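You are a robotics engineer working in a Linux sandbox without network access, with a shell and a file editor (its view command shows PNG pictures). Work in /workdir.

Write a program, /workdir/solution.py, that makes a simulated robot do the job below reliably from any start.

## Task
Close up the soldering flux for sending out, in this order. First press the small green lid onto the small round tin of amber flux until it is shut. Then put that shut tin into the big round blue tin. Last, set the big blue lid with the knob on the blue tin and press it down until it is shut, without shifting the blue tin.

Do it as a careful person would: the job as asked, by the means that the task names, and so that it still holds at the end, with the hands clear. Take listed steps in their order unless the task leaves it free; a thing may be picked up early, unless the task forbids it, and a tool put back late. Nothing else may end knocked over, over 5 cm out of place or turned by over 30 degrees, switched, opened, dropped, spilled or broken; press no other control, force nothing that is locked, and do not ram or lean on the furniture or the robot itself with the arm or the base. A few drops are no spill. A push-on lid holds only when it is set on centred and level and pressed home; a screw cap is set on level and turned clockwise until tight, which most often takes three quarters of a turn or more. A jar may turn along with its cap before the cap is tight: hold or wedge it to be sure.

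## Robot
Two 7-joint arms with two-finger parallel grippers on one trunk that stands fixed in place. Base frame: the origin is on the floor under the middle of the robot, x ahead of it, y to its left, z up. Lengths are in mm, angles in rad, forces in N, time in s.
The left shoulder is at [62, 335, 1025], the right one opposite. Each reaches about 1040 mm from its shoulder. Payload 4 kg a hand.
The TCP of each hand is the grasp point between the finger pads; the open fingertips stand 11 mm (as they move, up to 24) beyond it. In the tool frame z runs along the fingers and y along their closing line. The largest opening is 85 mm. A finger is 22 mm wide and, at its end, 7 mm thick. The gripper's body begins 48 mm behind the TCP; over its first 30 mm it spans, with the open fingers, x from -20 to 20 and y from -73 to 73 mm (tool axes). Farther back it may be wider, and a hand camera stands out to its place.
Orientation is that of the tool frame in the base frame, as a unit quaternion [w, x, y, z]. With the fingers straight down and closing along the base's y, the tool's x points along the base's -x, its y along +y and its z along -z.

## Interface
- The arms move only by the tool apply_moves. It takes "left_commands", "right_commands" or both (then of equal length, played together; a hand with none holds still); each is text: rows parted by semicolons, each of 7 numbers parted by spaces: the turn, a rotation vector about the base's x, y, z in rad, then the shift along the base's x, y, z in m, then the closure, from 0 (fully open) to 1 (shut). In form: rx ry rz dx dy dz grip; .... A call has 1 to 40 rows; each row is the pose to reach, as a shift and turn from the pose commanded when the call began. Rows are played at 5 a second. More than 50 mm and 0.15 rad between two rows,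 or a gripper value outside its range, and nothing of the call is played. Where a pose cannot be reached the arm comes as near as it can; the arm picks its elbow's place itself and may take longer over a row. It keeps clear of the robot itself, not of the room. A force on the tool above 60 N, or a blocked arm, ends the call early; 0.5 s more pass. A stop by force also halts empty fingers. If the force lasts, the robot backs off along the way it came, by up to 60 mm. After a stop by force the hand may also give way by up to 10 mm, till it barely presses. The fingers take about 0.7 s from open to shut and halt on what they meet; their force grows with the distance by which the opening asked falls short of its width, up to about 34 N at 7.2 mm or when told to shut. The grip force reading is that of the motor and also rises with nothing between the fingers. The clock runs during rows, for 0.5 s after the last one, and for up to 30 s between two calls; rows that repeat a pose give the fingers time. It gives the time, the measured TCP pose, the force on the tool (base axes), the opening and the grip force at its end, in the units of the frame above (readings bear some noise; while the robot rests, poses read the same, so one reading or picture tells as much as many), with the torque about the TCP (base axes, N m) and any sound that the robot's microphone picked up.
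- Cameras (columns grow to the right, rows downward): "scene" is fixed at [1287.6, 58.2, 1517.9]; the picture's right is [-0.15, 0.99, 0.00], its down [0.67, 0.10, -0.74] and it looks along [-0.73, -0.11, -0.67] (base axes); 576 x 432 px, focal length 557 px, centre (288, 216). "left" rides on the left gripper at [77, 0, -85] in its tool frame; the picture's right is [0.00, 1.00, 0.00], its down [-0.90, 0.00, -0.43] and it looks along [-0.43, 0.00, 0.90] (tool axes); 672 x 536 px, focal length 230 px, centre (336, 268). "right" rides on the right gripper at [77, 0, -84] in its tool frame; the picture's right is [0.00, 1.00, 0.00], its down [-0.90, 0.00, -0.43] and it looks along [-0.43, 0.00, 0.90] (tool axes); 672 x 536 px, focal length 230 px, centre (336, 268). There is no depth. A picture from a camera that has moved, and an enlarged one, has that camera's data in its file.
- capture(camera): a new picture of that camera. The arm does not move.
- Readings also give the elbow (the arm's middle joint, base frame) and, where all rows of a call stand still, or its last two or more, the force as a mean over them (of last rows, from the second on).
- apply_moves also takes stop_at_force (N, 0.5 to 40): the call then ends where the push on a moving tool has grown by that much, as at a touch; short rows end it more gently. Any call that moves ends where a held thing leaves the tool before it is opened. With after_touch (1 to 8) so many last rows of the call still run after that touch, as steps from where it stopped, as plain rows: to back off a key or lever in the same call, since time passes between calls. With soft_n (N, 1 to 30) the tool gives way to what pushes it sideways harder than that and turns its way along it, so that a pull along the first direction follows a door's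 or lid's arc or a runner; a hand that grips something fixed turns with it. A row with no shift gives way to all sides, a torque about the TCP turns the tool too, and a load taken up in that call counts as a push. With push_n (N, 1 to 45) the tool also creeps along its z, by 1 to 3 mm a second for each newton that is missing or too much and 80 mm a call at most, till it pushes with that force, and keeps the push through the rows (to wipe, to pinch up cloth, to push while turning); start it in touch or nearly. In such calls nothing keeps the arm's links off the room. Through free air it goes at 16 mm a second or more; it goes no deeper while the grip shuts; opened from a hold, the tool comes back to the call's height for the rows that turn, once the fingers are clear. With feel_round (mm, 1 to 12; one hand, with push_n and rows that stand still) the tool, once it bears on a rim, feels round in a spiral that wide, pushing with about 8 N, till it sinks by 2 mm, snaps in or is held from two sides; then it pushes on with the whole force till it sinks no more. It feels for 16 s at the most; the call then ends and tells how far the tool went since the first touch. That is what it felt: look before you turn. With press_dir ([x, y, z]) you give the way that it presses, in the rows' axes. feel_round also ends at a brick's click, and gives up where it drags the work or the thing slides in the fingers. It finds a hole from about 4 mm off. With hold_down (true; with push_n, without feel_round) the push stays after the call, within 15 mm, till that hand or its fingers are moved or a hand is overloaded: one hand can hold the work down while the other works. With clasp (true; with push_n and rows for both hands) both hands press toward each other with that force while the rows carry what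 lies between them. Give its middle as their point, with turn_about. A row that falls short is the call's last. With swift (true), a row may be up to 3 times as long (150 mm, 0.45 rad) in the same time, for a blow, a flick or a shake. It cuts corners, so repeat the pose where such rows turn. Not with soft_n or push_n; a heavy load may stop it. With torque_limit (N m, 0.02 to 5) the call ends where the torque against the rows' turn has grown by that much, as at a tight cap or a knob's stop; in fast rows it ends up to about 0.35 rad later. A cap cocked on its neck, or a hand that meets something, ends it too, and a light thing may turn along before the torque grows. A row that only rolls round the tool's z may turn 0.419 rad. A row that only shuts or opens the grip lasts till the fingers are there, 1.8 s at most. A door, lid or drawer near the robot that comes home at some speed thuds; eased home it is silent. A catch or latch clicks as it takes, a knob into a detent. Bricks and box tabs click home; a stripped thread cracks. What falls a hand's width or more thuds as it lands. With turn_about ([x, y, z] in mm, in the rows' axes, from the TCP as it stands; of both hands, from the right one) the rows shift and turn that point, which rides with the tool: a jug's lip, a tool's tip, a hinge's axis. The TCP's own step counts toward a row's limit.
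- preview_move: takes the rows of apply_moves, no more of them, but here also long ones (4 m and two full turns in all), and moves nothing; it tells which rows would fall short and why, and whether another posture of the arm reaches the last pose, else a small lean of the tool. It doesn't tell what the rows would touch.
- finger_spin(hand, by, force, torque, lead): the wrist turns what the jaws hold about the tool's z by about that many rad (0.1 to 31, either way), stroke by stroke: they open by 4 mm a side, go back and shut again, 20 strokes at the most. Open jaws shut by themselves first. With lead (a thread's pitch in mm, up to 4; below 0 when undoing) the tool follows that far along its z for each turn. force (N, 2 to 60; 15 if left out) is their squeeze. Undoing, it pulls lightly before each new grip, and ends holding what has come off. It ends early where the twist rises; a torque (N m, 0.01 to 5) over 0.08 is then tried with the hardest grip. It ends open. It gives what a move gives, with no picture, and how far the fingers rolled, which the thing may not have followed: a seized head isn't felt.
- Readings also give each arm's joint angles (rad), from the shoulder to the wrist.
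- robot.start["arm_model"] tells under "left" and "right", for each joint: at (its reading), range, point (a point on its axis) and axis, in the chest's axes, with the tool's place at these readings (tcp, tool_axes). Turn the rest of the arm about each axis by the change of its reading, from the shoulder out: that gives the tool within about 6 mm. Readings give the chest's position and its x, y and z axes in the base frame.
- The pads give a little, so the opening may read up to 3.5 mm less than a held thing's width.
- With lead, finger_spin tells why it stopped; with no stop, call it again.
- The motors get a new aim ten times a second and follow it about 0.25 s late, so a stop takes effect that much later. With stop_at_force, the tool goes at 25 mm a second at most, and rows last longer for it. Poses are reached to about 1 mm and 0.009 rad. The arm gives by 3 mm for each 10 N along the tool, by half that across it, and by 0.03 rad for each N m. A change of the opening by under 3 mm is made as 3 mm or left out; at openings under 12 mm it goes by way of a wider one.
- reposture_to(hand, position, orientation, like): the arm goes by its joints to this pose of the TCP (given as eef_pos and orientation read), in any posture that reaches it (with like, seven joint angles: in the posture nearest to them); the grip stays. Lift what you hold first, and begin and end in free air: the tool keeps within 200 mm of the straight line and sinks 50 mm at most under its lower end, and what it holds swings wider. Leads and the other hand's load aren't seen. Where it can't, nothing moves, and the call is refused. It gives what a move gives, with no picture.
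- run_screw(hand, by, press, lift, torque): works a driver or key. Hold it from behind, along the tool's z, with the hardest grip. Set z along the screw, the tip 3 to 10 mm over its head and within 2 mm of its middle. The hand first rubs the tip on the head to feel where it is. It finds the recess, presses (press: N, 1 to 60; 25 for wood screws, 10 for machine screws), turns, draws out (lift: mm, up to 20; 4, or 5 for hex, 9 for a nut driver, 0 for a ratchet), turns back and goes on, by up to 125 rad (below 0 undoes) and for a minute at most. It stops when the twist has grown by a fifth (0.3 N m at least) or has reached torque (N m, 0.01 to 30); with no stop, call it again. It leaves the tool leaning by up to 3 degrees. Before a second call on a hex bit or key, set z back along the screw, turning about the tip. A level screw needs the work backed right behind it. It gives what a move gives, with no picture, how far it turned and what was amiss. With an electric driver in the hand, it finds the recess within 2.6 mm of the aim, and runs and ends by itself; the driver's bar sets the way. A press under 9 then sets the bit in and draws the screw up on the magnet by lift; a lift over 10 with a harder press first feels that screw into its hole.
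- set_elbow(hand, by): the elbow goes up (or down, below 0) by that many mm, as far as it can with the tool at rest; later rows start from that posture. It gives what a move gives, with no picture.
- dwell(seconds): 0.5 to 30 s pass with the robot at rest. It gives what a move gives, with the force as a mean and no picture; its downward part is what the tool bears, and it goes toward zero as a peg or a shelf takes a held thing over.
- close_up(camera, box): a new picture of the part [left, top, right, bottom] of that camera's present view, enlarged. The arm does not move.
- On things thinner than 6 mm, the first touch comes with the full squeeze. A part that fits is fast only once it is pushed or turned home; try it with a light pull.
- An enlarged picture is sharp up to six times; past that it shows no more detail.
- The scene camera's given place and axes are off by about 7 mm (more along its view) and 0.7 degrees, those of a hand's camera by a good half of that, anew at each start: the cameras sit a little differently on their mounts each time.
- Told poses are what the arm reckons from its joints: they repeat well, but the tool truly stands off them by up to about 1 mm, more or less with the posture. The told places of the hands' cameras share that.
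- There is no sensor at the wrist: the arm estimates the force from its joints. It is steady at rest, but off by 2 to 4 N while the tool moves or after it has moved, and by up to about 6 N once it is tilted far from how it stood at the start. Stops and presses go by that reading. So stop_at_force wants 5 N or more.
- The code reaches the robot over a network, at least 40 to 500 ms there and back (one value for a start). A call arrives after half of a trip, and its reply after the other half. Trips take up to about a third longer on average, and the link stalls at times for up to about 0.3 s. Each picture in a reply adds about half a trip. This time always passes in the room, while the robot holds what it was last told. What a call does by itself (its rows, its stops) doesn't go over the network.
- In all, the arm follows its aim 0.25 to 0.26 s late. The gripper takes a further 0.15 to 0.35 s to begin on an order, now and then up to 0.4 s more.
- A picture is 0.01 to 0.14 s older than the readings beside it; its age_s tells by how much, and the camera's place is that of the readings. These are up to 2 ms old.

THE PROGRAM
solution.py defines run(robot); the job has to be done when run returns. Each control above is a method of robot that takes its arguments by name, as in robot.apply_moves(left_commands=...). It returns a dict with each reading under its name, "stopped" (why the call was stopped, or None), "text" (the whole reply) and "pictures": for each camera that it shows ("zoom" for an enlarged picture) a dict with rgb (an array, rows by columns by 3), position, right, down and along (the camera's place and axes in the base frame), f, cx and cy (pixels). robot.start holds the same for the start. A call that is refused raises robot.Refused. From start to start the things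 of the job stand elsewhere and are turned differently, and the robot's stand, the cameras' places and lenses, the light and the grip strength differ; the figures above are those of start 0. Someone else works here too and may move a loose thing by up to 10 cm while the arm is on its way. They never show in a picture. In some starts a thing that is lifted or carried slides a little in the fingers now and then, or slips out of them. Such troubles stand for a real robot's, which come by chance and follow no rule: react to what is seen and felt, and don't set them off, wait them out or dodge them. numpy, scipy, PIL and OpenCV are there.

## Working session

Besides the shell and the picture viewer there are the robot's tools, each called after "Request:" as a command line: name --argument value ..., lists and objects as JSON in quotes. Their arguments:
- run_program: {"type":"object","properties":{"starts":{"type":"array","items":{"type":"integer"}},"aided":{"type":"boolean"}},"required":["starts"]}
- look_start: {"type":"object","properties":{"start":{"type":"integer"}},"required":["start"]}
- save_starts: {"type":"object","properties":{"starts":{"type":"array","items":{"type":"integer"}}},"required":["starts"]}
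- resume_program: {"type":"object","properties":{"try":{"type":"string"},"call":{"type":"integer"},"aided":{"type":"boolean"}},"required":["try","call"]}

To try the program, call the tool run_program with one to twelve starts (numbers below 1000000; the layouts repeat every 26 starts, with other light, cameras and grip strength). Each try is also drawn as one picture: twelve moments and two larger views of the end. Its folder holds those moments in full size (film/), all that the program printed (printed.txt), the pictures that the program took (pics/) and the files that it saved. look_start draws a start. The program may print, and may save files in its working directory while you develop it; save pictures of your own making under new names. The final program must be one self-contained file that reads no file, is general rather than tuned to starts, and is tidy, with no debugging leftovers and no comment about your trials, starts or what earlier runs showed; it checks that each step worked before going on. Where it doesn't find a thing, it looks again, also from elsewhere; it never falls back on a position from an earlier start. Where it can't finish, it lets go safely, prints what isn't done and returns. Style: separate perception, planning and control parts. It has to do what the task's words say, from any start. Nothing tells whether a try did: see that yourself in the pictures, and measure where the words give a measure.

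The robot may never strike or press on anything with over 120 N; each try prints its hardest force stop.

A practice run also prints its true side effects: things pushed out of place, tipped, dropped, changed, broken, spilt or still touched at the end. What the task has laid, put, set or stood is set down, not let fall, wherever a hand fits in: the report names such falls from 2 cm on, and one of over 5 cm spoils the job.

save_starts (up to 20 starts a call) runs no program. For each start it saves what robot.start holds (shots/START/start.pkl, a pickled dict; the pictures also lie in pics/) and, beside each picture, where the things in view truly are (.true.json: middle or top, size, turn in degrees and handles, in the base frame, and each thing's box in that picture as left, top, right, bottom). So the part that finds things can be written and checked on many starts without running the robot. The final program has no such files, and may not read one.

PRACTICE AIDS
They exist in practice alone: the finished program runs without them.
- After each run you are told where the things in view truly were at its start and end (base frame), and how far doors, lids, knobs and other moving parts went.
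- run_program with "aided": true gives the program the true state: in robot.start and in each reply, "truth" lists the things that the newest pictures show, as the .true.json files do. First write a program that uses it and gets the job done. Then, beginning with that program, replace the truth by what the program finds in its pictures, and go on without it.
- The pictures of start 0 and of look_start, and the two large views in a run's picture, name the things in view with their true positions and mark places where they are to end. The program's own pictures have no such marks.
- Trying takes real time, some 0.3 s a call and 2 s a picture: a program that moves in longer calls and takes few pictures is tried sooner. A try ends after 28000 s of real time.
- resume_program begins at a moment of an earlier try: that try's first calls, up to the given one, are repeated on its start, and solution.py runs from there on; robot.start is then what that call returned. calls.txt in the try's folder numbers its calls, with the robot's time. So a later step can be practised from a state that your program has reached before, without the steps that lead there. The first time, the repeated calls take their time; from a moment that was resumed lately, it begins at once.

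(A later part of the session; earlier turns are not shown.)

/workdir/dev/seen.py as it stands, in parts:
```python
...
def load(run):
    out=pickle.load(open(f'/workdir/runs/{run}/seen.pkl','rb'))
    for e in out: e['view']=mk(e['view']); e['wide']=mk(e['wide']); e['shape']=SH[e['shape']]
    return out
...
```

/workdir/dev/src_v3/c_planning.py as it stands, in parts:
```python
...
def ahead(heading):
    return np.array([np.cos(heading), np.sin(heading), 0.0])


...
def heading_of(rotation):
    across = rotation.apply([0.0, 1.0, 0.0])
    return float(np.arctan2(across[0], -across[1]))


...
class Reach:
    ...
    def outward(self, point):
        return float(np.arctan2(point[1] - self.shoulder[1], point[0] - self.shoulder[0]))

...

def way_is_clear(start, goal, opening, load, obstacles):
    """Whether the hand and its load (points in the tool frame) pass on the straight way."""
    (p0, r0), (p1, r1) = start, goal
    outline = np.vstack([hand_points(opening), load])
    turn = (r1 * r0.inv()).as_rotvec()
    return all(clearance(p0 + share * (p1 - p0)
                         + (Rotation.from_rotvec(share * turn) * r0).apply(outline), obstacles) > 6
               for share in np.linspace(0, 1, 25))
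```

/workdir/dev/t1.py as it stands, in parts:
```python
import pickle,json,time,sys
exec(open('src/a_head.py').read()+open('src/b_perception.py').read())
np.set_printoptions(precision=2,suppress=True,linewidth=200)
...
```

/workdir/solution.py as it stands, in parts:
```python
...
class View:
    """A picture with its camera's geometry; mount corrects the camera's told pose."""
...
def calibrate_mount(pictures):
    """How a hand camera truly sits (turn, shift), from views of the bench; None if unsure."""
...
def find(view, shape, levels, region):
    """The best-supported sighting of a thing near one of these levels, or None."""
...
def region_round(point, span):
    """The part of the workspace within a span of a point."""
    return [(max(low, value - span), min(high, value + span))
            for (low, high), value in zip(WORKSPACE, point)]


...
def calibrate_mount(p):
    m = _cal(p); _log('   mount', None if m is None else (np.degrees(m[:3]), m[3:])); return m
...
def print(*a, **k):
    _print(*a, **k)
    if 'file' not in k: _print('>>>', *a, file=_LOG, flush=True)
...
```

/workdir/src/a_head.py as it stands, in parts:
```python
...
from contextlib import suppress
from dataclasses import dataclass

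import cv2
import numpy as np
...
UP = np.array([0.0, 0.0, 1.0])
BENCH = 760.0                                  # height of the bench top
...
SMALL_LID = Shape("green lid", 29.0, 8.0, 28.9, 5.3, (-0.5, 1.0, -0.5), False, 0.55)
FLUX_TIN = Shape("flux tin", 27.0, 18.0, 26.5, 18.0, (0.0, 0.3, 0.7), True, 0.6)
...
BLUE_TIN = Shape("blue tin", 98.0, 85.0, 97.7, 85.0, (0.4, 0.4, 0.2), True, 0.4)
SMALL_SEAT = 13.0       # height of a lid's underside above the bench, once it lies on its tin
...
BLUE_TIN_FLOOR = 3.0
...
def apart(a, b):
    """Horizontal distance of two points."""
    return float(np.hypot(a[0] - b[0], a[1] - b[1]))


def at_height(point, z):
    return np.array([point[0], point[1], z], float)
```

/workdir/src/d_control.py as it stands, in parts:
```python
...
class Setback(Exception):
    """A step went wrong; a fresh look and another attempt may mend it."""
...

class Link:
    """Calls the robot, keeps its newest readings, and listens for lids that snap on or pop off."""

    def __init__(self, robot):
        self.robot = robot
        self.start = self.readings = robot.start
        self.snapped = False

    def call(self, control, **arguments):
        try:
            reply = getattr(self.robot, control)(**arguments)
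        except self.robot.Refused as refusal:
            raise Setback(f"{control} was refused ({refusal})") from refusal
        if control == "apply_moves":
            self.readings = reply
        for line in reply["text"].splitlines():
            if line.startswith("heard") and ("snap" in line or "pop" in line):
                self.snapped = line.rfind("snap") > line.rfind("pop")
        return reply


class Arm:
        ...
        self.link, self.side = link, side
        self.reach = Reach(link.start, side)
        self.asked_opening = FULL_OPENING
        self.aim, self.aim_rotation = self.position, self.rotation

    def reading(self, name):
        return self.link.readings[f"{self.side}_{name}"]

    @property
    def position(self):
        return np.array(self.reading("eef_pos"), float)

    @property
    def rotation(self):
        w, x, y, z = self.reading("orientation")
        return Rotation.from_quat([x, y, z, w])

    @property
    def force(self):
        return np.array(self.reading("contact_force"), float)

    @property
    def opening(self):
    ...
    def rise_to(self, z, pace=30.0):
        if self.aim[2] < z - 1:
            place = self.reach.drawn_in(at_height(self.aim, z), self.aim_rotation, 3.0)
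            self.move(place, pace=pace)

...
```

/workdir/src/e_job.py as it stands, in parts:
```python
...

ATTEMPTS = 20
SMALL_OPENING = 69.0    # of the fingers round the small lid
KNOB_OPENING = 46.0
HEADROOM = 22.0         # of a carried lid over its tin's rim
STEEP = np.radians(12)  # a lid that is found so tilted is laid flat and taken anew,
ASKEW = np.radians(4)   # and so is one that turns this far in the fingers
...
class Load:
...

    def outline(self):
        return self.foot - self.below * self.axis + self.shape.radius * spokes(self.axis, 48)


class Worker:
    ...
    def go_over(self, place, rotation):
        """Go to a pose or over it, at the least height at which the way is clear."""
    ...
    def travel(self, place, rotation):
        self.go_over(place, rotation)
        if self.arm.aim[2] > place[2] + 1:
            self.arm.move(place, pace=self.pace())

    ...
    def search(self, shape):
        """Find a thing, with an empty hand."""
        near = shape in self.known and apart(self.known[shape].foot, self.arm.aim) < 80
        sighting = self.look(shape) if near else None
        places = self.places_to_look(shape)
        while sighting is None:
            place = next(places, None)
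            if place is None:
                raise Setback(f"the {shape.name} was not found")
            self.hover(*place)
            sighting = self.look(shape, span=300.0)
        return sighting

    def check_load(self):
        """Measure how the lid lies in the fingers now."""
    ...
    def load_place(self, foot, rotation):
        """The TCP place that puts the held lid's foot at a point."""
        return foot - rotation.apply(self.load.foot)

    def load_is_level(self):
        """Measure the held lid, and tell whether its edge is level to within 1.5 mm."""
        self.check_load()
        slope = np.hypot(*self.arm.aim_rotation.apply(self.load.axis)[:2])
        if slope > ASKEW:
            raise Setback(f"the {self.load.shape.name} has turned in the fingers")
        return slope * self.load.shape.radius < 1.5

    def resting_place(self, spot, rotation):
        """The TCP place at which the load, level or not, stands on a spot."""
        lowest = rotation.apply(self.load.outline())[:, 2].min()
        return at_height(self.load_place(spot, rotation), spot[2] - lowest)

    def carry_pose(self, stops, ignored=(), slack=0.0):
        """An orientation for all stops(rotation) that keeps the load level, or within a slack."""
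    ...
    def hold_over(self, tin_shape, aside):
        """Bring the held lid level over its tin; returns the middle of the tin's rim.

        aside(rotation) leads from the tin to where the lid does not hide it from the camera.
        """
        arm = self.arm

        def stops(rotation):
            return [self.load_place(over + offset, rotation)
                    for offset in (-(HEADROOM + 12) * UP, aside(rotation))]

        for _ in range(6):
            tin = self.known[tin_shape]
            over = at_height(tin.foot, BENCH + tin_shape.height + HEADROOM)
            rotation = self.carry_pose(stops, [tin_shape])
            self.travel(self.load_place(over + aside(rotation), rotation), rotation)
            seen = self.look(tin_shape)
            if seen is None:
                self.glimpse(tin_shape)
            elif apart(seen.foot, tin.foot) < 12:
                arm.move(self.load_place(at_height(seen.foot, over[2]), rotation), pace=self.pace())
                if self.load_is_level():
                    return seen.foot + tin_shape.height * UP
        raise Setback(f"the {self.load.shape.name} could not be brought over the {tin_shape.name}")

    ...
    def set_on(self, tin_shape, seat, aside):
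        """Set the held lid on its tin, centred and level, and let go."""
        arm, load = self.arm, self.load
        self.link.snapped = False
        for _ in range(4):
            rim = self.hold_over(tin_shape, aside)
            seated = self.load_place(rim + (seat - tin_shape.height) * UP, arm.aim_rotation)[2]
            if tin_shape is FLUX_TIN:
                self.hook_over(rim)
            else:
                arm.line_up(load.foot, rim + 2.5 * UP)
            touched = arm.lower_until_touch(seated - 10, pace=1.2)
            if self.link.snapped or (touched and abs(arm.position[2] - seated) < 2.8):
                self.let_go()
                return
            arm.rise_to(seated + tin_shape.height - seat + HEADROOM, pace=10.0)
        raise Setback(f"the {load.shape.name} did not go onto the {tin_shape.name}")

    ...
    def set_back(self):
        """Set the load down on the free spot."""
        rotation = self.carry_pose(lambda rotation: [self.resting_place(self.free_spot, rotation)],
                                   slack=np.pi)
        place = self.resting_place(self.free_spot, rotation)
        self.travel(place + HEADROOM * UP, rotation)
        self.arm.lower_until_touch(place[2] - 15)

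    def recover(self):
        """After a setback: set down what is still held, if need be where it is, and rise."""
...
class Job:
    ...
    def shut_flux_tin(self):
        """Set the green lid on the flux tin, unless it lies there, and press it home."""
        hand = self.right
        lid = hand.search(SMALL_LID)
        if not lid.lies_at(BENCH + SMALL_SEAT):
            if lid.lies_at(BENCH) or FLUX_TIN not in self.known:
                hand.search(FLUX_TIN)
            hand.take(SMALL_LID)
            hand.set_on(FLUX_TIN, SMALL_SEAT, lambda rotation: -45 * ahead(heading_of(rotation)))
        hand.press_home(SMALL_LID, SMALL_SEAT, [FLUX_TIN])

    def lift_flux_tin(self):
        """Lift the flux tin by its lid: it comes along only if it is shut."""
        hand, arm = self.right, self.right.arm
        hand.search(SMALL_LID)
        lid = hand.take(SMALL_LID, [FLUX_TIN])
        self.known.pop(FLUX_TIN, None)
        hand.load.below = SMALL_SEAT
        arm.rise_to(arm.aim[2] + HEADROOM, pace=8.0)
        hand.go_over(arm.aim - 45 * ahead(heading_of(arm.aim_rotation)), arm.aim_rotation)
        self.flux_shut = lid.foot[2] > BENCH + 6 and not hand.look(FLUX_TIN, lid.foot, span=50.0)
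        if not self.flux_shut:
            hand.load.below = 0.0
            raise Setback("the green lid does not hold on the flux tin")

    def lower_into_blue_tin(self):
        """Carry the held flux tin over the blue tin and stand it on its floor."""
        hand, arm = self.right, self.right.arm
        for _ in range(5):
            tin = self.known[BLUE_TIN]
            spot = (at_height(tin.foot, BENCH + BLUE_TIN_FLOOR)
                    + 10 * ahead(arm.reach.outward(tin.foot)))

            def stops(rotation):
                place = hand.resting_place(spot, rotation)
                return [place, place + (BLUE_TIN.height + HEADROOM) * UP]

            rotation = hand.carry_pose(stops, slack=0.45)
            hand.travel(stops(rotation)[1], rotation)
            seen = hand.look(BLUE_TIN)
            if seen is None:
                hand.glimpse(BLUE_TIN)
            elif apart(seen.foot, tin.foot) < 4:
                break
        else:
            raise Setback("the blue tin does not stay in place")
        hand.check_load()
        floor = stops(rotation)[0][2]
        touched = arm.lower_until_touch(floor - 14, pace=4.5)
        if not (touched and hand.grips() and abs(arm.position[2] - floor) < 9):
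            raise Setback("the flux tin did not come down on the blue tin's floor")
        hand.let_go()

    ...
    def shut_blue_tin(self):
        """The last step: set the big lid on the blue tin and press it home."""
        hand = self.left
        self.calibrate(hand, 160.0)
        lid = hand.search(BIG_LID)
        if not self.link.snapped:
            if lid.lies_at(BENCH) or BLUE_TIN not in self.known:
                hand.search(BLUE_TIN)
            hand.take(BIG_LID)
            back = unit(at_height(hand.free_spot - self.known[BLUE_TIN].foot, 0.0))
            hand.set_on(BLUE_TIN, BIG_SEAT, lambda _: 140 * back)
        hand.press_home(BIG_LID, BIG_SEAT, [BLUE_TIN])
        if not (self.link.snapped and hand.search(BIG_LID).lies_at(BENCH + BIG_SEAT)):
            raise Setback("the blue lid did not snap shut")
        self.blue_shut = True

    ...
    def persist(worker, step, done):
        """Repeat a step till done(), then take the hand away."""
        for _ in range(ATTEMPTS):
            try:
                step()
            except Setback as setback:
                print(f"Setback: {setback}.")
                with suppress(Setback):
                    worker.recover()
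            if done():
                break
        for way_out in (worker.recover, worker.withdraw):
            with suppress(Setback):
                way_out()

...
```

```bash
cd /workdir && cat > dev/replay_pics.py <<'EOF'
import sys,glob,json,numpy as np,importlib.util as u
from PIL import Image
s=u.spec_from_file_location('s',sys.argv[1]+'/solution.py'); S=u.module_from_spec(s); sys.modules['s']=S; s.loader.exec_module(S)
np.set_printoptions(precision=1,suppress=True)
def pic(f):
    j=json.load(open(f[:-4]+'.json')); j={k:np.array(v) if isinstance(v,list) else v for k,v in j.items()}; j['rgb']=np.array(Image.open(f).convert('RGB')); return j
fs=[f for f in sorted(glob.glob(sys.argv[1]+'/pics/*_left.png'))][1:]
m=S.calibrate_mount([pic(f) for f in fs[:4]]); print(m)
for f in fs[4:]:
    v=S.View(pic(f),m)
    t=S.find(v,S.BLUE_TIN,(760.,),S.region_round(v.origin,300))
    l=S.find(v,S.BIG_LID,(760.,795.,832.,850.,865.),S.region_round(v.origin,300))
    print(f[-12:],v.origin,'tin',t and (t.foot,round(t.support,2)),'lid',l and (l.foot,round(np.degrees(l.tilt),1),l.axis[:2]*57.3))
EOF
python3 dev/replay_pics.py runs/025_start17
```

```text
[-0.   0.   0.   4.2 -1.7  9.5]
155_left.png [ 677.9  376.2 1020.2] tin None lid (array([689. , 348.3, 760. ]), np.float64(0.8), array([-0.8, -0.2]))
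159_left.png [ 696.3   70.  1020.1] tin (array([696.4,  74.7, 759.4]), 0.78) lid (array([689. , 347.7, 761.8]), np.float64(0.0), array([0., 0.]))
164_left.png [723.9 343.3 946.5] tin None lid (array([689.2, 348.5, 759.9]), np.float64(0.0), array([0., 0.]))
171_left.png [723.3 343.3 904.5] tin None lid (array([689.2, 347.6, 760.3]), np.float64(0.0), array([0., 0.]))
176_left.png [ 722.6  197.3 1010.9] tin (array([696.2,  74.4, 759.3]), 0.59) lid (array([690.5, 212. , 864.7]), np.float64(7.7), array([2.3, 7.3]))
179_left.png [ 727.    56.9 1010.4] tin None lid (array([693.6,  68.2, 864.1]), np.float64(14.2), array([ 4.7, 13.2]))
191_left.png [ 725.6  315.8 1014.7] tin None lid (array([688.5, 350.1, 759.7]), np.float64(0.0), array([0., 0.]))
195_left.png [ 696.9   69.9 1019.4] tin (array([693.4,  66.6, 759.4]), 0.8) lid (array([688.7, 349.8, 761.2]), np.float64(0.0), array([0., 0.]))
199_left.png [723.3 345.9 946.3] tin None lid (array([688.9, 350.2, 759.9]), np.float64(0.0), array([0., 0.]))
206_left.png [723.2 345.7 904.1] tin None lid (array([688.5, 349.5, 760.1]), np.float64(0.0), array([0., 0.]))
210_left.png [ 721.8  188.9 1010.7] tin (array([693.4,  65.9, 759.5]), 0.64) lid (array([692.3, 206.6, 866.5]), np.float64(0.0), array([0., 0.]))
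213_left.png [ 723.6   48.8 1010.9] tin None lid (array([691.9,  64.7, 864.9]), np.float64(4.0), array([1.2, 3.8]))
223_left.png [ 726.1  336.1 1018.9] tin None lid (array([689. , 348.9, 759.9]), np.float64(0.0), array([0., 0.]))
226_left.png [ 693.4   60.5 1019.8] tin (array([693.5,  66.5, 759.5]), 0.78) lid (array([689. , 348.6, 761.5]), np.float64(0.0), array([0., 0.]))
231_left.png [723.4 345.3 946.2] tin None lid (array([689.1, 349.2, 759.8]), np.float64(0.0), array([0., 0.]))
237_left.png [723.5 345.  904.6] tin None lid (array([689.4, 348.4, 760.4]), np.float64(0.0), array([0., 0.]))
242_left.png [ 721.2  189.9 1009.7] tin (array([693.4,  66.1, 759.3]), 0.64) lid (array([692.5, 209.7, 864.9]), np.float64(0.0), array([0., 0.]))
245_left.png [ 723.8   49.8 1009.7] tin None lid (array([693.9,  67.6, 864.9]), np.float64(2.2), array([-1.1, -1.9]))
248_left.png [ 723.7  193.4 1011. ] tin (array([693.4,  66. , 759.5]), 0.6) lid (array([691.9, 207.1, 866.2]), np.float64(0.0), array([0., 0.]))
251_left.png [ 726.1   52.9 1011.1] tin None lid (array([694.3,  66.5, 866.3]), np.float64(0.0), array([0., 0.]))
269_left.png [ 725.2   47.6 1037. ] tin None lid (array([693.4,  65.9, 831.8]), np.float64(0.9), array([ 0.5, -0.7]))
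279_left.png [ 723.6   47.7 1038.4] tin None lid (array([693.3,  65.7, 831.9]), np.float64(0.8), array([ 0.6, -0.6]))
```

```bash
cd /workdir && python3 - <<'EOF'
from PIL import Image
a=[Image.open(f).convert('RGB') for f in ('runs/025_start15/pics/043_right.png','runs/025_start17/pics/123_right.png','runs/025_start17/pics/176_left.png','runs/025_start17/pics/179_left.png')]
W,H=a[0].size; m=Image.new('RGB',(2*W,2*H))
for i,x in enumerate(a): m.paste(x,((i%2)*W,(i//2)*H))
m.save('m.png')
EOF
```

```text
(no output)
```

View /workdir/m.png

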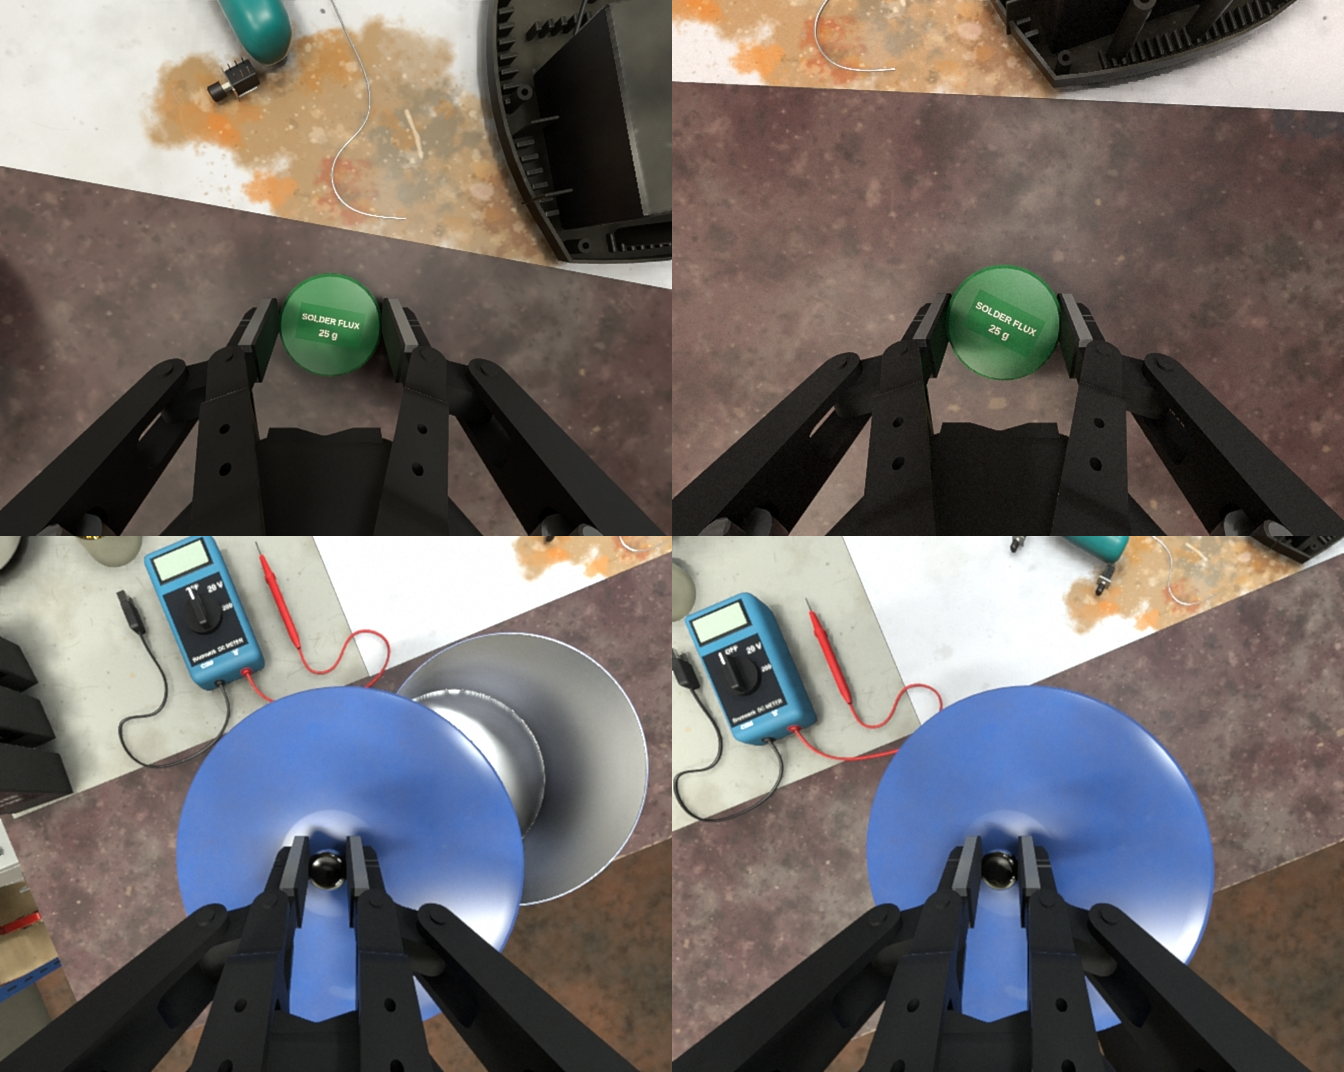

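```bash
cd /workdir && printf 'def run(robot):\n    robot.capture(camera="scene")\n' > solution.py
```

```text
(no output)
```

Request:
resume_program --try "025_start17" --call 143

```text
start 17: the program ran to its end; ended at 300 s after 1 calls; force stops 0; side effects: none; picture: runs/027_start17/film.png
truly, at the start (base frame, mm): flux tin middle [710.0, -300.0, 769.0], turned -25.0 degrees; spares tin middle [697.0, 76.0, 802.0], turned -76.0 degrees; lid middle [690.0, 350.0, 777.0], turned -90.0 degrees; torch slider middle [581.0, -605.0, 792.0], slid to 0.0 (shut 0.0, open 7.0); soldering iron switch middle [599.0, -685.0, 800.0], turned to -12.0 degrees (shut -12.0, open 12.0); yellow torch middle [599.0, -605.0, 775.0], turned -90.0 degrees; torch charging plug middle [638.0, -601.0, 797.0], turned -90.0 degrees; soldering iron plug middle [603.0, -758.0, 810.0], turned -90.0 degrees
truly, at the end (base frame, mm): flux tin middle [702.0, 73.0, 773.0], turned 2.0 degrees; spares tin middle [694.0, 68.0, 802.0], turned -77.0 degrees; lid middle [696.0, 73.0, 880.0], turned -116.0 degrees; flux tin lid middle [702.0, 73.0, 780.0], turned -85.0 degrees; red meter lead middle [853.0, 153.0, 763.0]; torch charging plug middle [638.0, -601.0, 797.0], turned -90.0 degrees; torch slider middle [581.0, -605.0, 792.0], slid to 0.0 (shut 0.0, open 7.0); red meter probe middle [949.0, 175.0, 766.0], turned 180.0 degrees; yellow torch middle [599.0, -605.0, 775.0], turned -90.0 degrees; new power switch button middle [896.0, -115.0, 765.0], slid to -0.0 (shut 0.0, open 3.0); voltmeter dial middle [936.0, 250.0, 793.0], turned to 0.0 degrees (shut 0.0, open 90.0); new power switch middle [907.0, -128.0, 766.0], turned 130.0 degrees; blue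 voltmeter middle [950.0, 250.0, 774.0], turned -90.0 degrees; new power switch button middle [974.0, -50.0, 765.0], slid to -0.0 (shut 0.0, open 3.0); soldering iron switch middle [599.0, -685.0, 800.0], turned to -12.0 degrees (shut -12.0, open 12.0); black meter lead middle [875.0, 333.0, 763.0]
truly, parts that move: torch slider slides from 0 (shut) to 7 (open) mm: 0 at the start, 0 to 0 on the way, 0 at the end; soldering iron switch turns from -12 (shut) to 12 (open) degrees: -12 at the start, -12 to -12 on the way, -12 at the end; voltmeter dial turns from 0 (shut) to 90 (open) degrees: 0 at the start, 0 to 0 on the way, 0 at the end; power strip switch turns from -12 (shut) to 12 (open) degrees: 12 at the start, 12 to 12 on the way, 12 at the end; new power switch button slides from 0 (shut) to 3 (open) mm: -0 at the start, -0 to -0 on the way, -0 at the end
```

```bash
cd /workdir && python3 - <<'EOF'
def sub(p, a, b):
    s=open(p).read(); assert s.count(a)==1,(p,a); open(p,'w').write(s.replace(a,b))
P='src/c_planning.py'; J='src/e_job.py'; D='src/d_control.py'
sub(P,'''def way_is_clear(''','''def uncovering(spot, rotation, known):
    """The shortest shift of the held small lid, back or sideways, that lets the camera see a spot.

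    The lid stays over what is surely bench: no nearer its front edge than a known thing stands.
    """
    front = min(seen.foot[0] - shape.radius for shape, seen in known.items())
    room = max(spot[0] - front - SMALL_LID.radius, 0.1)
    forward = ahead(heading_of(rotation))
    shifts = [85 * np.sin(angle) * np.cross(UP, forward) - 45 * np.cos(angle) * forward
              for angle in np.radians(np.arange(-90, 91, 10))]
    return min((shift for shift in shifts if shift[0] > -room), key=np.linalg.norm)


def way_is_clear(''')
sub(D,'''class Link:''','''class NotFound(Setback):
    """A thing is not to be seen from any place."""


class Link:''')
sub(J,'''ATTEMPTS = 20
''','''ATTEMPTS = 20           # at each step,
SEARCHES = 3            # of which so many may end with a thing not found
''')
sub(J,'''HEADROOM = 22.0         # of a carried lid over its tin's rim
''','')
sub(J,'''    def outline(self):
''','''    @property
    def headroom(self):
        """The room to keep under it, in case it slides or turns in the fingers."""
        return 18.0 + 0.16 * self.shape.radius

    def outline(self):
''')
sub(J,'raise Setback(f"the {shape.name} was not found")','raise NotFound(f"the {shape.name} was not found")')
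sub(J,'''    def load_is_level(self):
        """Measure the held lid, and tell whether its edge is level to within 1.5 mm."""
''','''    def load_dip(self):
        """Measure the held lid, and tell how far its edge dips out of level."""
''')
sub(J,'return slope * self.load.shape.radius < 1.5','return slope * self.load.shape.radius')
sub(J,'''        aside(rotation) leads from the tin to where the lid does not hide it from the camera.
        """
        arm = self.arm

        def stops(rotation):
            return [self.load_place(over + offset, rotation)
                    for offset in (-(HEADROOM + 12) * UP, aside(rotation))]

        for _ in range(6):
            tin = self.known[tin_shape]
            over = at_height(tin.foot, BENCH + tin_shape.height + HEADROOM)
            rotation = self.carry_pose(stops, [tin_shape])
            self.travel(self.load_place(over + aside(rotation), rotation), rotation)
''','''        aside(spot, rotation) leads from the tin to where the lid does not hide it from the camera.
        """
        arm, headroom = self.arm, self.load.headroom

        def stops(rotation):
            return [self.load_place(over + offset, rotation)
                    for offset in (-(headroom + 12) * UP, aside(over, rotation))]

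        for _ in range(6):
            tin = self.known[tin_shape]
            over = at_height(tin.foot, BENCH + tin_shape.height + headroom)
            rotation = self.carry_pose(stops, [tin_shape])
            self.travel(stops(rotation)[1], rotation)
''')
sub(J,'''            elif apart(seen.foot, tin.foot) < 12:
''','''            elif apart(seen.foot, tin.foot) < 12 and self.load_dip() < 4:
''')
sub(J,'if self.load_is_level():','if self.load_dip() < 1.5:')
sub(J,'seated + tin_shape.height - seat + HEADROOM','seated + tin_shape.height - seat + load.headroom')
sub(J,'self.travel(place + HEADROOM * UP, rotation)','self.travel(place + self.load.headroom * UP, rotation)')
sub(J,'''            hand.set_on(FLUX_TIN, SMALL_SEAT, lambda rotation: -45 * ahead(heading_of(rotation)))
''','''            hand.set_on(FLUX_TIN, SMALL_SEAT, partial(uncovering, known=self.known))
''')
sub(J,'''        arm.rise_to(arm.aim[2] + HEADROOM, pace=8.0)
        hand.go_over(arm.aim - 45 * ahead(heading_of(arm.aim_rotation)), arm.aim_rotation)
''','''        arm.rise_to(arm.aim[2] + hand.load.headroom, pace=8.0)
        hand.go_over(arm.aim + uncovering(lid.foot, arm.aim_rotation, self.known), arm.aim_rotation)
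''')
sub(J,'''        """Carry the held flux tin over the blue tin and stand it on its floor."""
        hand, arm = self.right, self.right.arm
        for _ in range(5):
            tin = self.known[BLUE_TIN]
            spot = (at_height(tin.foot, BENCH + BLUE_TIN_FLOOR)
                    + 10 * ahead(arm.reach.outward(tin.foot)))

            def stops(rotation):
                place = hand.resting_place(spot, rotation)
                return [place, place + (BLUE_TIN.height + HEADROOM) * UP]

            rotation = hand.carry_pose(stops, slack=0.45)
            hand.travel(stops(rotation)[1], rotation)
''','''        """Carry the held flux tin low to the blue tin's side, over its rim, and onto its floor."""
        hand, arm = self.right, self.right.arm

        def stops(rotation):
            spot = tin.foot + 10 * ahead(arm.reach.outward(tin.foot))
            place = hand.resting_place(at_height(spot, BENCH + BLUE_TIN_FLOOR), rotation)
            return [place, place + (BLUE_TIN.height + hand.load.headroom) * UP]

        tin = self.known[BLUE_TIN]
        if arm.aim[2] < BENCH + BLUE_TIN.height and apart(arm.aim, tin.foot) > BLUE_TIN.radius:
            beside = np.copysign(BLUE_TIN.radius + 90, arm.aim[1] - tin.foot[1])
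            hand.go_over(tin.foot + [0.0, beside, 0.0], hand.carry_pose(stops, slack=0.45))
            hand.check_load()
        for _ in range(5):
            tin = self.known[BLUE_TIN]
            rotation = hand.carry_pose(stops, slack=0.45)
            hand.travel(stops(rotation)[1], rotation)
''')
sub(J,'lambda _: 140 * back','lambda *_: 140 * back')
sub(J,'''        for _ in range(ATTEMPTS):
            try:
                step()
            except Setback as setback:
                print(f"Setback: {setback}.")
                with suppress(Setback):
                    worker.recover()
            if done():
                break
''','''        fruitless = 0
        for _ in range(ATTEMPTS):
            try:
                step()
            except Setback as setback:
                print(f"Setback: {setback}.")
                fruitless += isinstance(setback, NotFound)
                with suppress(Setback):
                    worker.recover()
            if done() or fruitless == SEARCHES:
                break
''')
sub('src/a_head.py','from dataclasses import dataclass\n','from dataclasses import dataclass\nfrom functools import partial\n')
EOF
grep -n HEADROOM src/*.py; dev/build.sh; awk 'length>100{print FNR": "length}' src/*.py
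```

```text
1251 solution.py
```

Request:
run_program --starts '[15,7,10,11,12,2]' --aided true

```text
start 15: the program ran to its end; ended at 318 s after 156 calls; force stops 0; side effects: none; picture: runs/028_start15/film.png
truly, at the start (base frame, mm): flux tin middle [581.0, -165.0, 769.0], turned 144.0 degrees; spares tin middle [690.0, 93.0, 802.0], turned -92.0 degrees; lid middle [690.0, 350.0, 777.0], turned -90.0 degrees
truly, at the end (base frame, mm): spares tin middle [690.0, 93.0, 802.0], turned -92.0 degrees; lid middle [690.0, 93.0, 849.0], turned -112.0 degrees; torch charging plug middle [638.0, -601.0, 797.0], turned -90.0 degrees; torch slider middle [581.0, -605.0, 792.0], slid to 0.0 (shut 0.0, open 7.0); yellow torch middle [599.0, -605.0, 775.0], turned -90.0 degrees; six volt battery middle [865.0, 495.0, 813.0], turned -93.0 degrees; soldering iron switch middle [599.0, -685.0, 800.0], turned to -12.0 degrees (shut -12.0, open 12.0); power strip switch middle [690.0, -685.0, 800.0], turned to 12.0 degrees (shut -12.0, open 12.0); black meter lead middle [875.0, 333.0, 763.0]; six volt battery middle [925.0, 491.0, 813.0], turned -89.0 degrees; worn power switch button middle [931.0, -478.0, 807.0], slid to -0.0 (shut 0.0, open 3.0); worn power switch middle [939.0, -464.0, 805.0], turned -118.0 degrees; power strip cord middle [795.0, -685.0, 790.0]; charger lead middle [865.0, -611.0, 778.0]; fan bottom plate middle [954.0, -364.0, 787.0], turned -68.0 degrees; soldering iron plug middle [603.0, -758.0, 810.0], turned -90.0 degrees
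truly, parts that move: voltmeter dial turns from 0 (shut) to 90 (open) degrees: 0 at the start, 0 to 0 on the way, 0 at the end; torch slider slides from 0 (shut) to 7 (open) mm: 0 at the start, 0 to 0 on the way, 0 at the end; soldering iron switch turns from -12 (shut) to 12 (open) degrees: -12 at the start, -12 to -12 on the way, -12 at the end; power strip switch turns from -12 (shut) to 12 (open) degrees: 12 at the start, 12 to 12 on the way, 12 at the end; new power switch button slides from 0 (shut) to 3 (open) mm: -0 at the start, -0 to -0 on the way, -0 at the end; worn power switch button slides from 0 (shut) to 3 (open) mm: -0 at the start, -0 to -0 on the way, -0 at the end
All three steps are done.

start 7: the program ran to its end; ended at 349 s after 189 calls; force stops 0; side effects: none; picture: runs/028_start7/film.png
truly, at the start (base frame, mm): flux tin middle [597.0, -197.0, 769.0], turned 21.0 degrees; spares tin middle [693.0, -10.0, 802.0], turned 179.0 degrees; lid middle [690.0, 350.0, 777.0], turned -90.0 degrees
truly, at the end (base frame, mm): spares tin middle [693.0, -11.0, 802.0], turned 179.0 degrees; lid middle [693.0, -11.0, 848.0], turned -121.0 degrees; torch charging plug middle [638.0, -601.0, 797.0], turned -90.0 degrees; torch slider middle [581.0, -605.0, 792.0], slid to 0.0 (shut 0.0, open 7.0); yellow torch middle [599.0, -605.0, 775.0], turned -90.0 degrees; six volt battery middle [865.0, 495.0, 813.0], turned -93.0 degrees; soldering iron switch middle [599.0, -685.0, 800.0], turned to -12.0 degrees (shut -12.0, open 12.0); power strip switch middle [690.0, -685.0, 800.0], turned to 12.0 degrees (shut -12.0, open 12.0); black meter lead middle [875.0, 333.0, 763.0]; worn power switch button middle [931.0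, -478.0, 807.0], slid to -0.0 (shut 0.0, open 3.0); worn power switch middle [939.0, -464.0, 805.0], turned -118.0 degrees; power strip cord middle [795.0, -685.0, 790.0]; charger lead middle [865.0, -611.0, 778.0]; fan bottom plate middle [954.0, -364.0, 787.0], turned -68.0 degrees; soldering iron plug middle [603.0, -758.0, 810.0], turned -90.0 degrees; red battery connector middle [961.0, -372.0, 807.0], turned -68.0 degrees
truly, parts that move: voltmeter dial turns from 0 (shut) to 90 (open) degrees: 0 at the start, 0 to 0 on the way, 0 at the end; torch slider slides from 0 (shut) to 7 (open) mm: 0 at the start, 0 to 0 on the way, 0 at the end; soldering iron switch turns from -12 (shut) to 12 (open) degrees: -12 at the start, -12 to -12 on the way, -12 at the end; power strip switch turns from -12 (shut) to 12 (open) degrees: 12 at the start, 12 to 12 on the way, 12 at the end; new power switch button slides from 0 (shut) to 3 (open) mm: -0 at the start, -0 to -0 on the way, -0 at the end; worn power switch button slides from 0 (shut) to 3 (open) mm: -0 at the start, -0 to -0 on the way, -0 at the end; fan speed slider slides from 0 (shut) to 5 (open) mm: 0 at the start, 0 to 0 on the way, 0 at the end; brass wool slides from 0 (shut) to 11 (open) mm: -0 at the start, -0 to -0 on the way, -0 at the end
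Setback: the left hand was stopped on its way (stopped in row 13 (left hand): the held thing left the tool; the commanded pose is now the measured one).
All three steps are done.

start 10: the program ran to its end; ended at 257 s after 150 calls; force stops 0; side effects: none; picture: runs/028_start10/film.png
truly, at the start (base frame, mm): flux tin middle [638.0, -101.0, 769.0], turned -42.0 degrees; spares tin middle [710.0, 50.0, 802.0], turned -90.0 degrees; lid middle [690.0, 300.0, 777.0], turned -90.0 degrees
truly, at the end (base frame, mm): spares tin middle [710.0, 50.0, 802.0], turned -90.0 degrees; lid middle [710.0, 50.0, 849.0], turned -111.0 degrees; torch charging plug middle [638.0, -651.0, 797.0], turned -90.0 degrees; six volt battery middle [865.0, 445.0, 813.0], turned -93.0 degrees; torch slider middle [581.0, -655.0, 792.0], slid to 0.0 (shut 0.0, open 7.0); yellow torch middle [599.0, -655.0, 775.0], turned -90.0 degrees; six volt battery middle [925.0, 441.0, 813.0], turned -89.0 degrees; soldering iron switch middle [599.0, -735.0, 800.0], turned to -12.0 degrees (shut -12.0, open 12.0); black meter lead middle [875.0, 283.0, 763.0]; power strip switch middle [690.0, -735.0, 800.0], turned to 12.0 degrees (shut -12.0, open 12.0); worn power switch button middle [931.0, -528.0, 807.0], slid to -0.0 (shut 0.0, open 3.0); fan bottom plate middle [954.0, -414.0, 787.0], turned -68.0 degrees; worn power switch middle [939.0, -514.0, 805.0], turned -118.0 degrees; red battery connector middle [961.0, -422.0, 807.0], turned -68.0 degrees; red battery wire middle [973.0, -410.0, 815.0]; black battery wire middle [961.0, -389.0, 796.0]
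truly, parts that move: voltmeter dial turns from 0 (shut) to 90 (open) degrees: 0 at the start, 0 to 0 on the way, 0 at the end; torch slider slides from 0 (shut) to 7 (open) mm: 0 at the start, 0 to 0 on the way, 0 at the end; soldering iron switch turns from -12 (shut) to 12 (open) degrees: -12 at the start, -12 to -12 on the way, -12 at the end; power strip switch turns from -12 (shut) to 12 (open) degrees: 12 at the start, 12 to 12 on the way, 12 at the end; new power switch button slides from 0 (shut) to 3 (open) mm: -0 at the start, -0 to -0 on the way, -0 at the end; brass wool slides from 0 (shut) to 11 (open) mm: -0 at the start, -0 to -0 on the way, -0 at the end; worn power switch button slides from 0 (shut) to 3 (open) mm: -0 at the start, -0 to -0 on the way, -0 at the end
All three steps are done.

start 11: the program ran to its end; ended at 255 s after 153 calls; force stops 0; side effects: none; picture: runs/028_start11/film.png
truly, at the start (base frame, mm): flux tin middle [590.0, -119.0, 769.0], turned -54.0 degrees; spares tin middle [680.0, 49.0, 802.0], turned 81.0 degrees; lid middle [690.0, 300.0, 777.0], turned -90.0 degrees
truly, at the end (base frame, mm): spares tin middle [680.0, 49.0, 802.0], turned 81.0 degrees; lid middle [680.0, 49.0, 848.0], turned -111.0 degrees; torch charging plug middle [638.0, -651.0, 797.0], turned -90.0 degrees; six volt battery middle [865.0, 445.0, 813.0], turned -93.0 degrees; torch slider middle [581.0, -655.0, 792.0], slid to 0.0 (shut 0.0, open 7.0); yellow torch middle [599.0, -655.0, 775.0], turned -90.0 degrees; six volt battery middle [925.0, 441.0, 813.0], turned -89.0 degrees; black meter lead middle [875.0, 283.0, 763.0]; soldering iron switch middle [599.0, -735.0, 800.0], turned to -12.0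 degrees (shut -12.0, open 12.0); power strip switch middle [691.0, -735.0, 800.0], turned to 12.0 degrees (shut -12.0, open 12.0); worn power switch button middle [931.0, -528.0, 807.0], slid to -0.0 (shut 0.0, open 3.0); fan bottom plate middle [954.0, -414.0, 787.0], turned -68.0 degrees; worn power switch middle [939.0, -514.0, 805.0], turned -118.0 degrees; red battery connector middle [961.0, -422.0, 807.0], turned -68.0 degrees; red battery wire middle [973.0, -410.0, 815.0]; black battery wire middle [961.0, -388.0, 796.0]
truly, parts that move: voltmeter dial turns from 0 (shut) to 90 (open) degrees: 0 at the start, 0 to 0 on the way, 0 at the end; torch slider slides from 0 (shut) to 7 (open) mm: 0 at the start, 0 to 0 on the way, 0 at the end; soldering iron switch turns from -12 (shut) to 12 (open) degrees: -12 at the start, -12 to -12 on the way, -12 at the end; power strip switch turns from -12 (shut) to 12 (open) degrees: 12 at the start, 12 to 12 on the way, 12 at the end; new power switch button slides from 0 (shut) to 3 (open) mm: -0 at the start, -0 to -0 on the way, -0 at the end; brass wool slides from 0 (shut) to 11 (open) mm: -0 at the start, -0 to -0 on the way, -0 at the end; worn power switch button slides from 0 (shut) to 3 (open) mm: -0 at the start, -0 to -0 on the way, -0 at the end
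All three steps are done.

start 12: the program ran to its end; ended at 275 s after 153 calls; force stops 0; side effects: none; picture: runs/028_start12/film.png
truly, at the start (base frame, mm): flux tin middle [598.0, -202.0, 769.0], turned 19.0 degrees; spares tin middle [655.0, 0.0, 802.0], turned -87.0 degrees; lid middle [690.0, 300.0, 777.0], turned -90.0 degrees
truly, at the end (base frame, mm): spares tin middle [655.0, -1.0, 802.0], turned -87.0 degrees; lid middle [655.0, -2.0, 847.0], turned -116.0 degrees; torch charging plug middle [638.0, -651.0, 797.0], turned -90.0 degrees; torch slider middle [581.0, -655.0, 792.0], slid to 0.0 (shut 0.0, open 7.0); yellow torch middle [599.0, -655.0, 775.0], turned -90.0 degrees; black meter lead middle [875.0, 283.0, 763.0]; soldering iron switch middle [599.0, -735.0, 800.0], turned to -12.0 degrees (shut -12.0, open 12.0); power strip switch middle [690.0, -735.0, 800.0], turned to 12.0 degrees (shut -12.0, open 12.0); worn power switch button middle [931.0, -528.0, 807.0], slid to -0.0 (shut 0.0, open 3.0); fan bottom plate middle [954.0, -414.0, 787.0], turned -68.0 degrees; worn power switch middle [939.0, -514.0, 805.0], turned -118.0 degrees; red battery connector middle [961.0, -422.0, 807.0], turned -68.0 degrees; red battery wire middle [973.0, -410.0, 815.0]; black battery wire middle [961.0, -389.0, 796.0]; fan control board middle [969.0, -479.0, 807.0], turned -118.0 degrees; charger lead middle [865.0, -661.0, 778.0]
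truly, parts that move: voltmeter dial turns from 0 (shut) to 90 (open) degrees: 0 at the start, 0 to 0 on the way, 0 at the end; torch slider slides from 0 (shut) to 7 (open) mm: 0 at the start, 0 to 0 on the way, 0 at the end; soldering iron switch turns from -12 (shut) to 12 (open) degrees: -12 at the start, -12 to -12 on the way, -12 at the end; power strip switch turns from -12 (shut) to 12 (open) degrees: 12 at the start, 12 to 12 on the way, 12 at the end; new power switch button slides from 0 (shut) to 3 (open) mm: -0 at the start, -0 to -0 on the way, -0 at the end; worn power switch button slides from 0 (shut) to 3 (open) mm: -0 at the start, -0 to -0 on the way, -0 at the end
All three steps are done.

start 2: the program ran to its end; ended at 291 s after 156 calls; force stops 0; side effects: none; picture: runs/028_start2/film.png
truly, at the start (base frame, mm): flux tin middle [811.0, -386.0, 769.0], turned 126.0 degrees; spares tin middle [728.0, 28.0, 802.0], turned -39.0 degrees; lid middle [740.0, 300.0, 777.0], turned -90.0 degrees
truly, at the end (base frame, mm): spares tin middle [728.0, 28.0, 802.0], turned -39.0 degrees; lid middle [728.0, 27.0, 849.0], turned -111.0 degrees; torch charging plug middle [688.0, -651.0, 797.0], turned -90.0 degrees; torch slider middle [631.0, -655.0, 792.0], slid to 0.0 (shut 0.0, open 7.0); yellow torch middle [649.0, -655.0, 775.0], turned -90.0 degrees; soldering iron switch middle [649.0, -735.0, 800.0], turned to -12.0 degrees (shut -12.0, open 12.0); power strip switch middle [740.0, -735.0, 800.0], turned to 12.0 degrees (shut -12.0, open 12.0); black meter lead middle [925.0, 283.0, 763.0]; worn power switch button middle [981.0, -528.0, 807.0], slid to -0.0 (shut 0.0, open 3.0); fan bottom plate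 middle [1004.0, -414.0, 787.0], turned -68.0 degrees; worn power switch middle [989.0, -514.0, 805.0], turned -118.0 degrees; red battery connector middle [1011.0, -422.0, 807.0], turned -68.0 degrees; soldering iron plug middle [653.0, -808.0, 810.0], turned -90.0 degrees; black battery wire middle [1011.0, -389.0, 796.0]; power strip cord middle [845.0, -735.0, 790.0]; charger lead middle [915.0, -661.0, 778.0]
truly, parts that move: torch slider slides from 0 (shut) to 7 (open) mm: 0 at the start, 0 to 0 on the way, 0 at the end; soldering iron switch turns from -12 (shut) to 12 (open) degrees: -12 at the start, -12 to -12 on the way, -12 at the end; power strip switch turns from -12 (shut) to 12 (open) degrees: 12 at the start, 12 to 12 on the way, 12 at the end; new power switch button slides from 0 (shut) to 3 (open) mm: -0 at the start, -0 to -0 on the way, -0 at the end; voltmeter dial turns from 0 (shut) to 90 (open) degrees: 0 at the start, 0 to 0 on the way, 0 at the end; worn power switch button slides from 0 (shut) to 3 (open) mm: -0 at the start, -0 to -0 on the way, -0 at the end; fan speed slider slides from 0 (shut) to 5 (open) mm: 0 at the start, 0 to 0 on the way, 0 at the end; night lamp slider slides from 0 (shut) to 5 (open) mm: 0 at the start, 0 to 0 on the way, 0 at the end
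All three steps are done.
```

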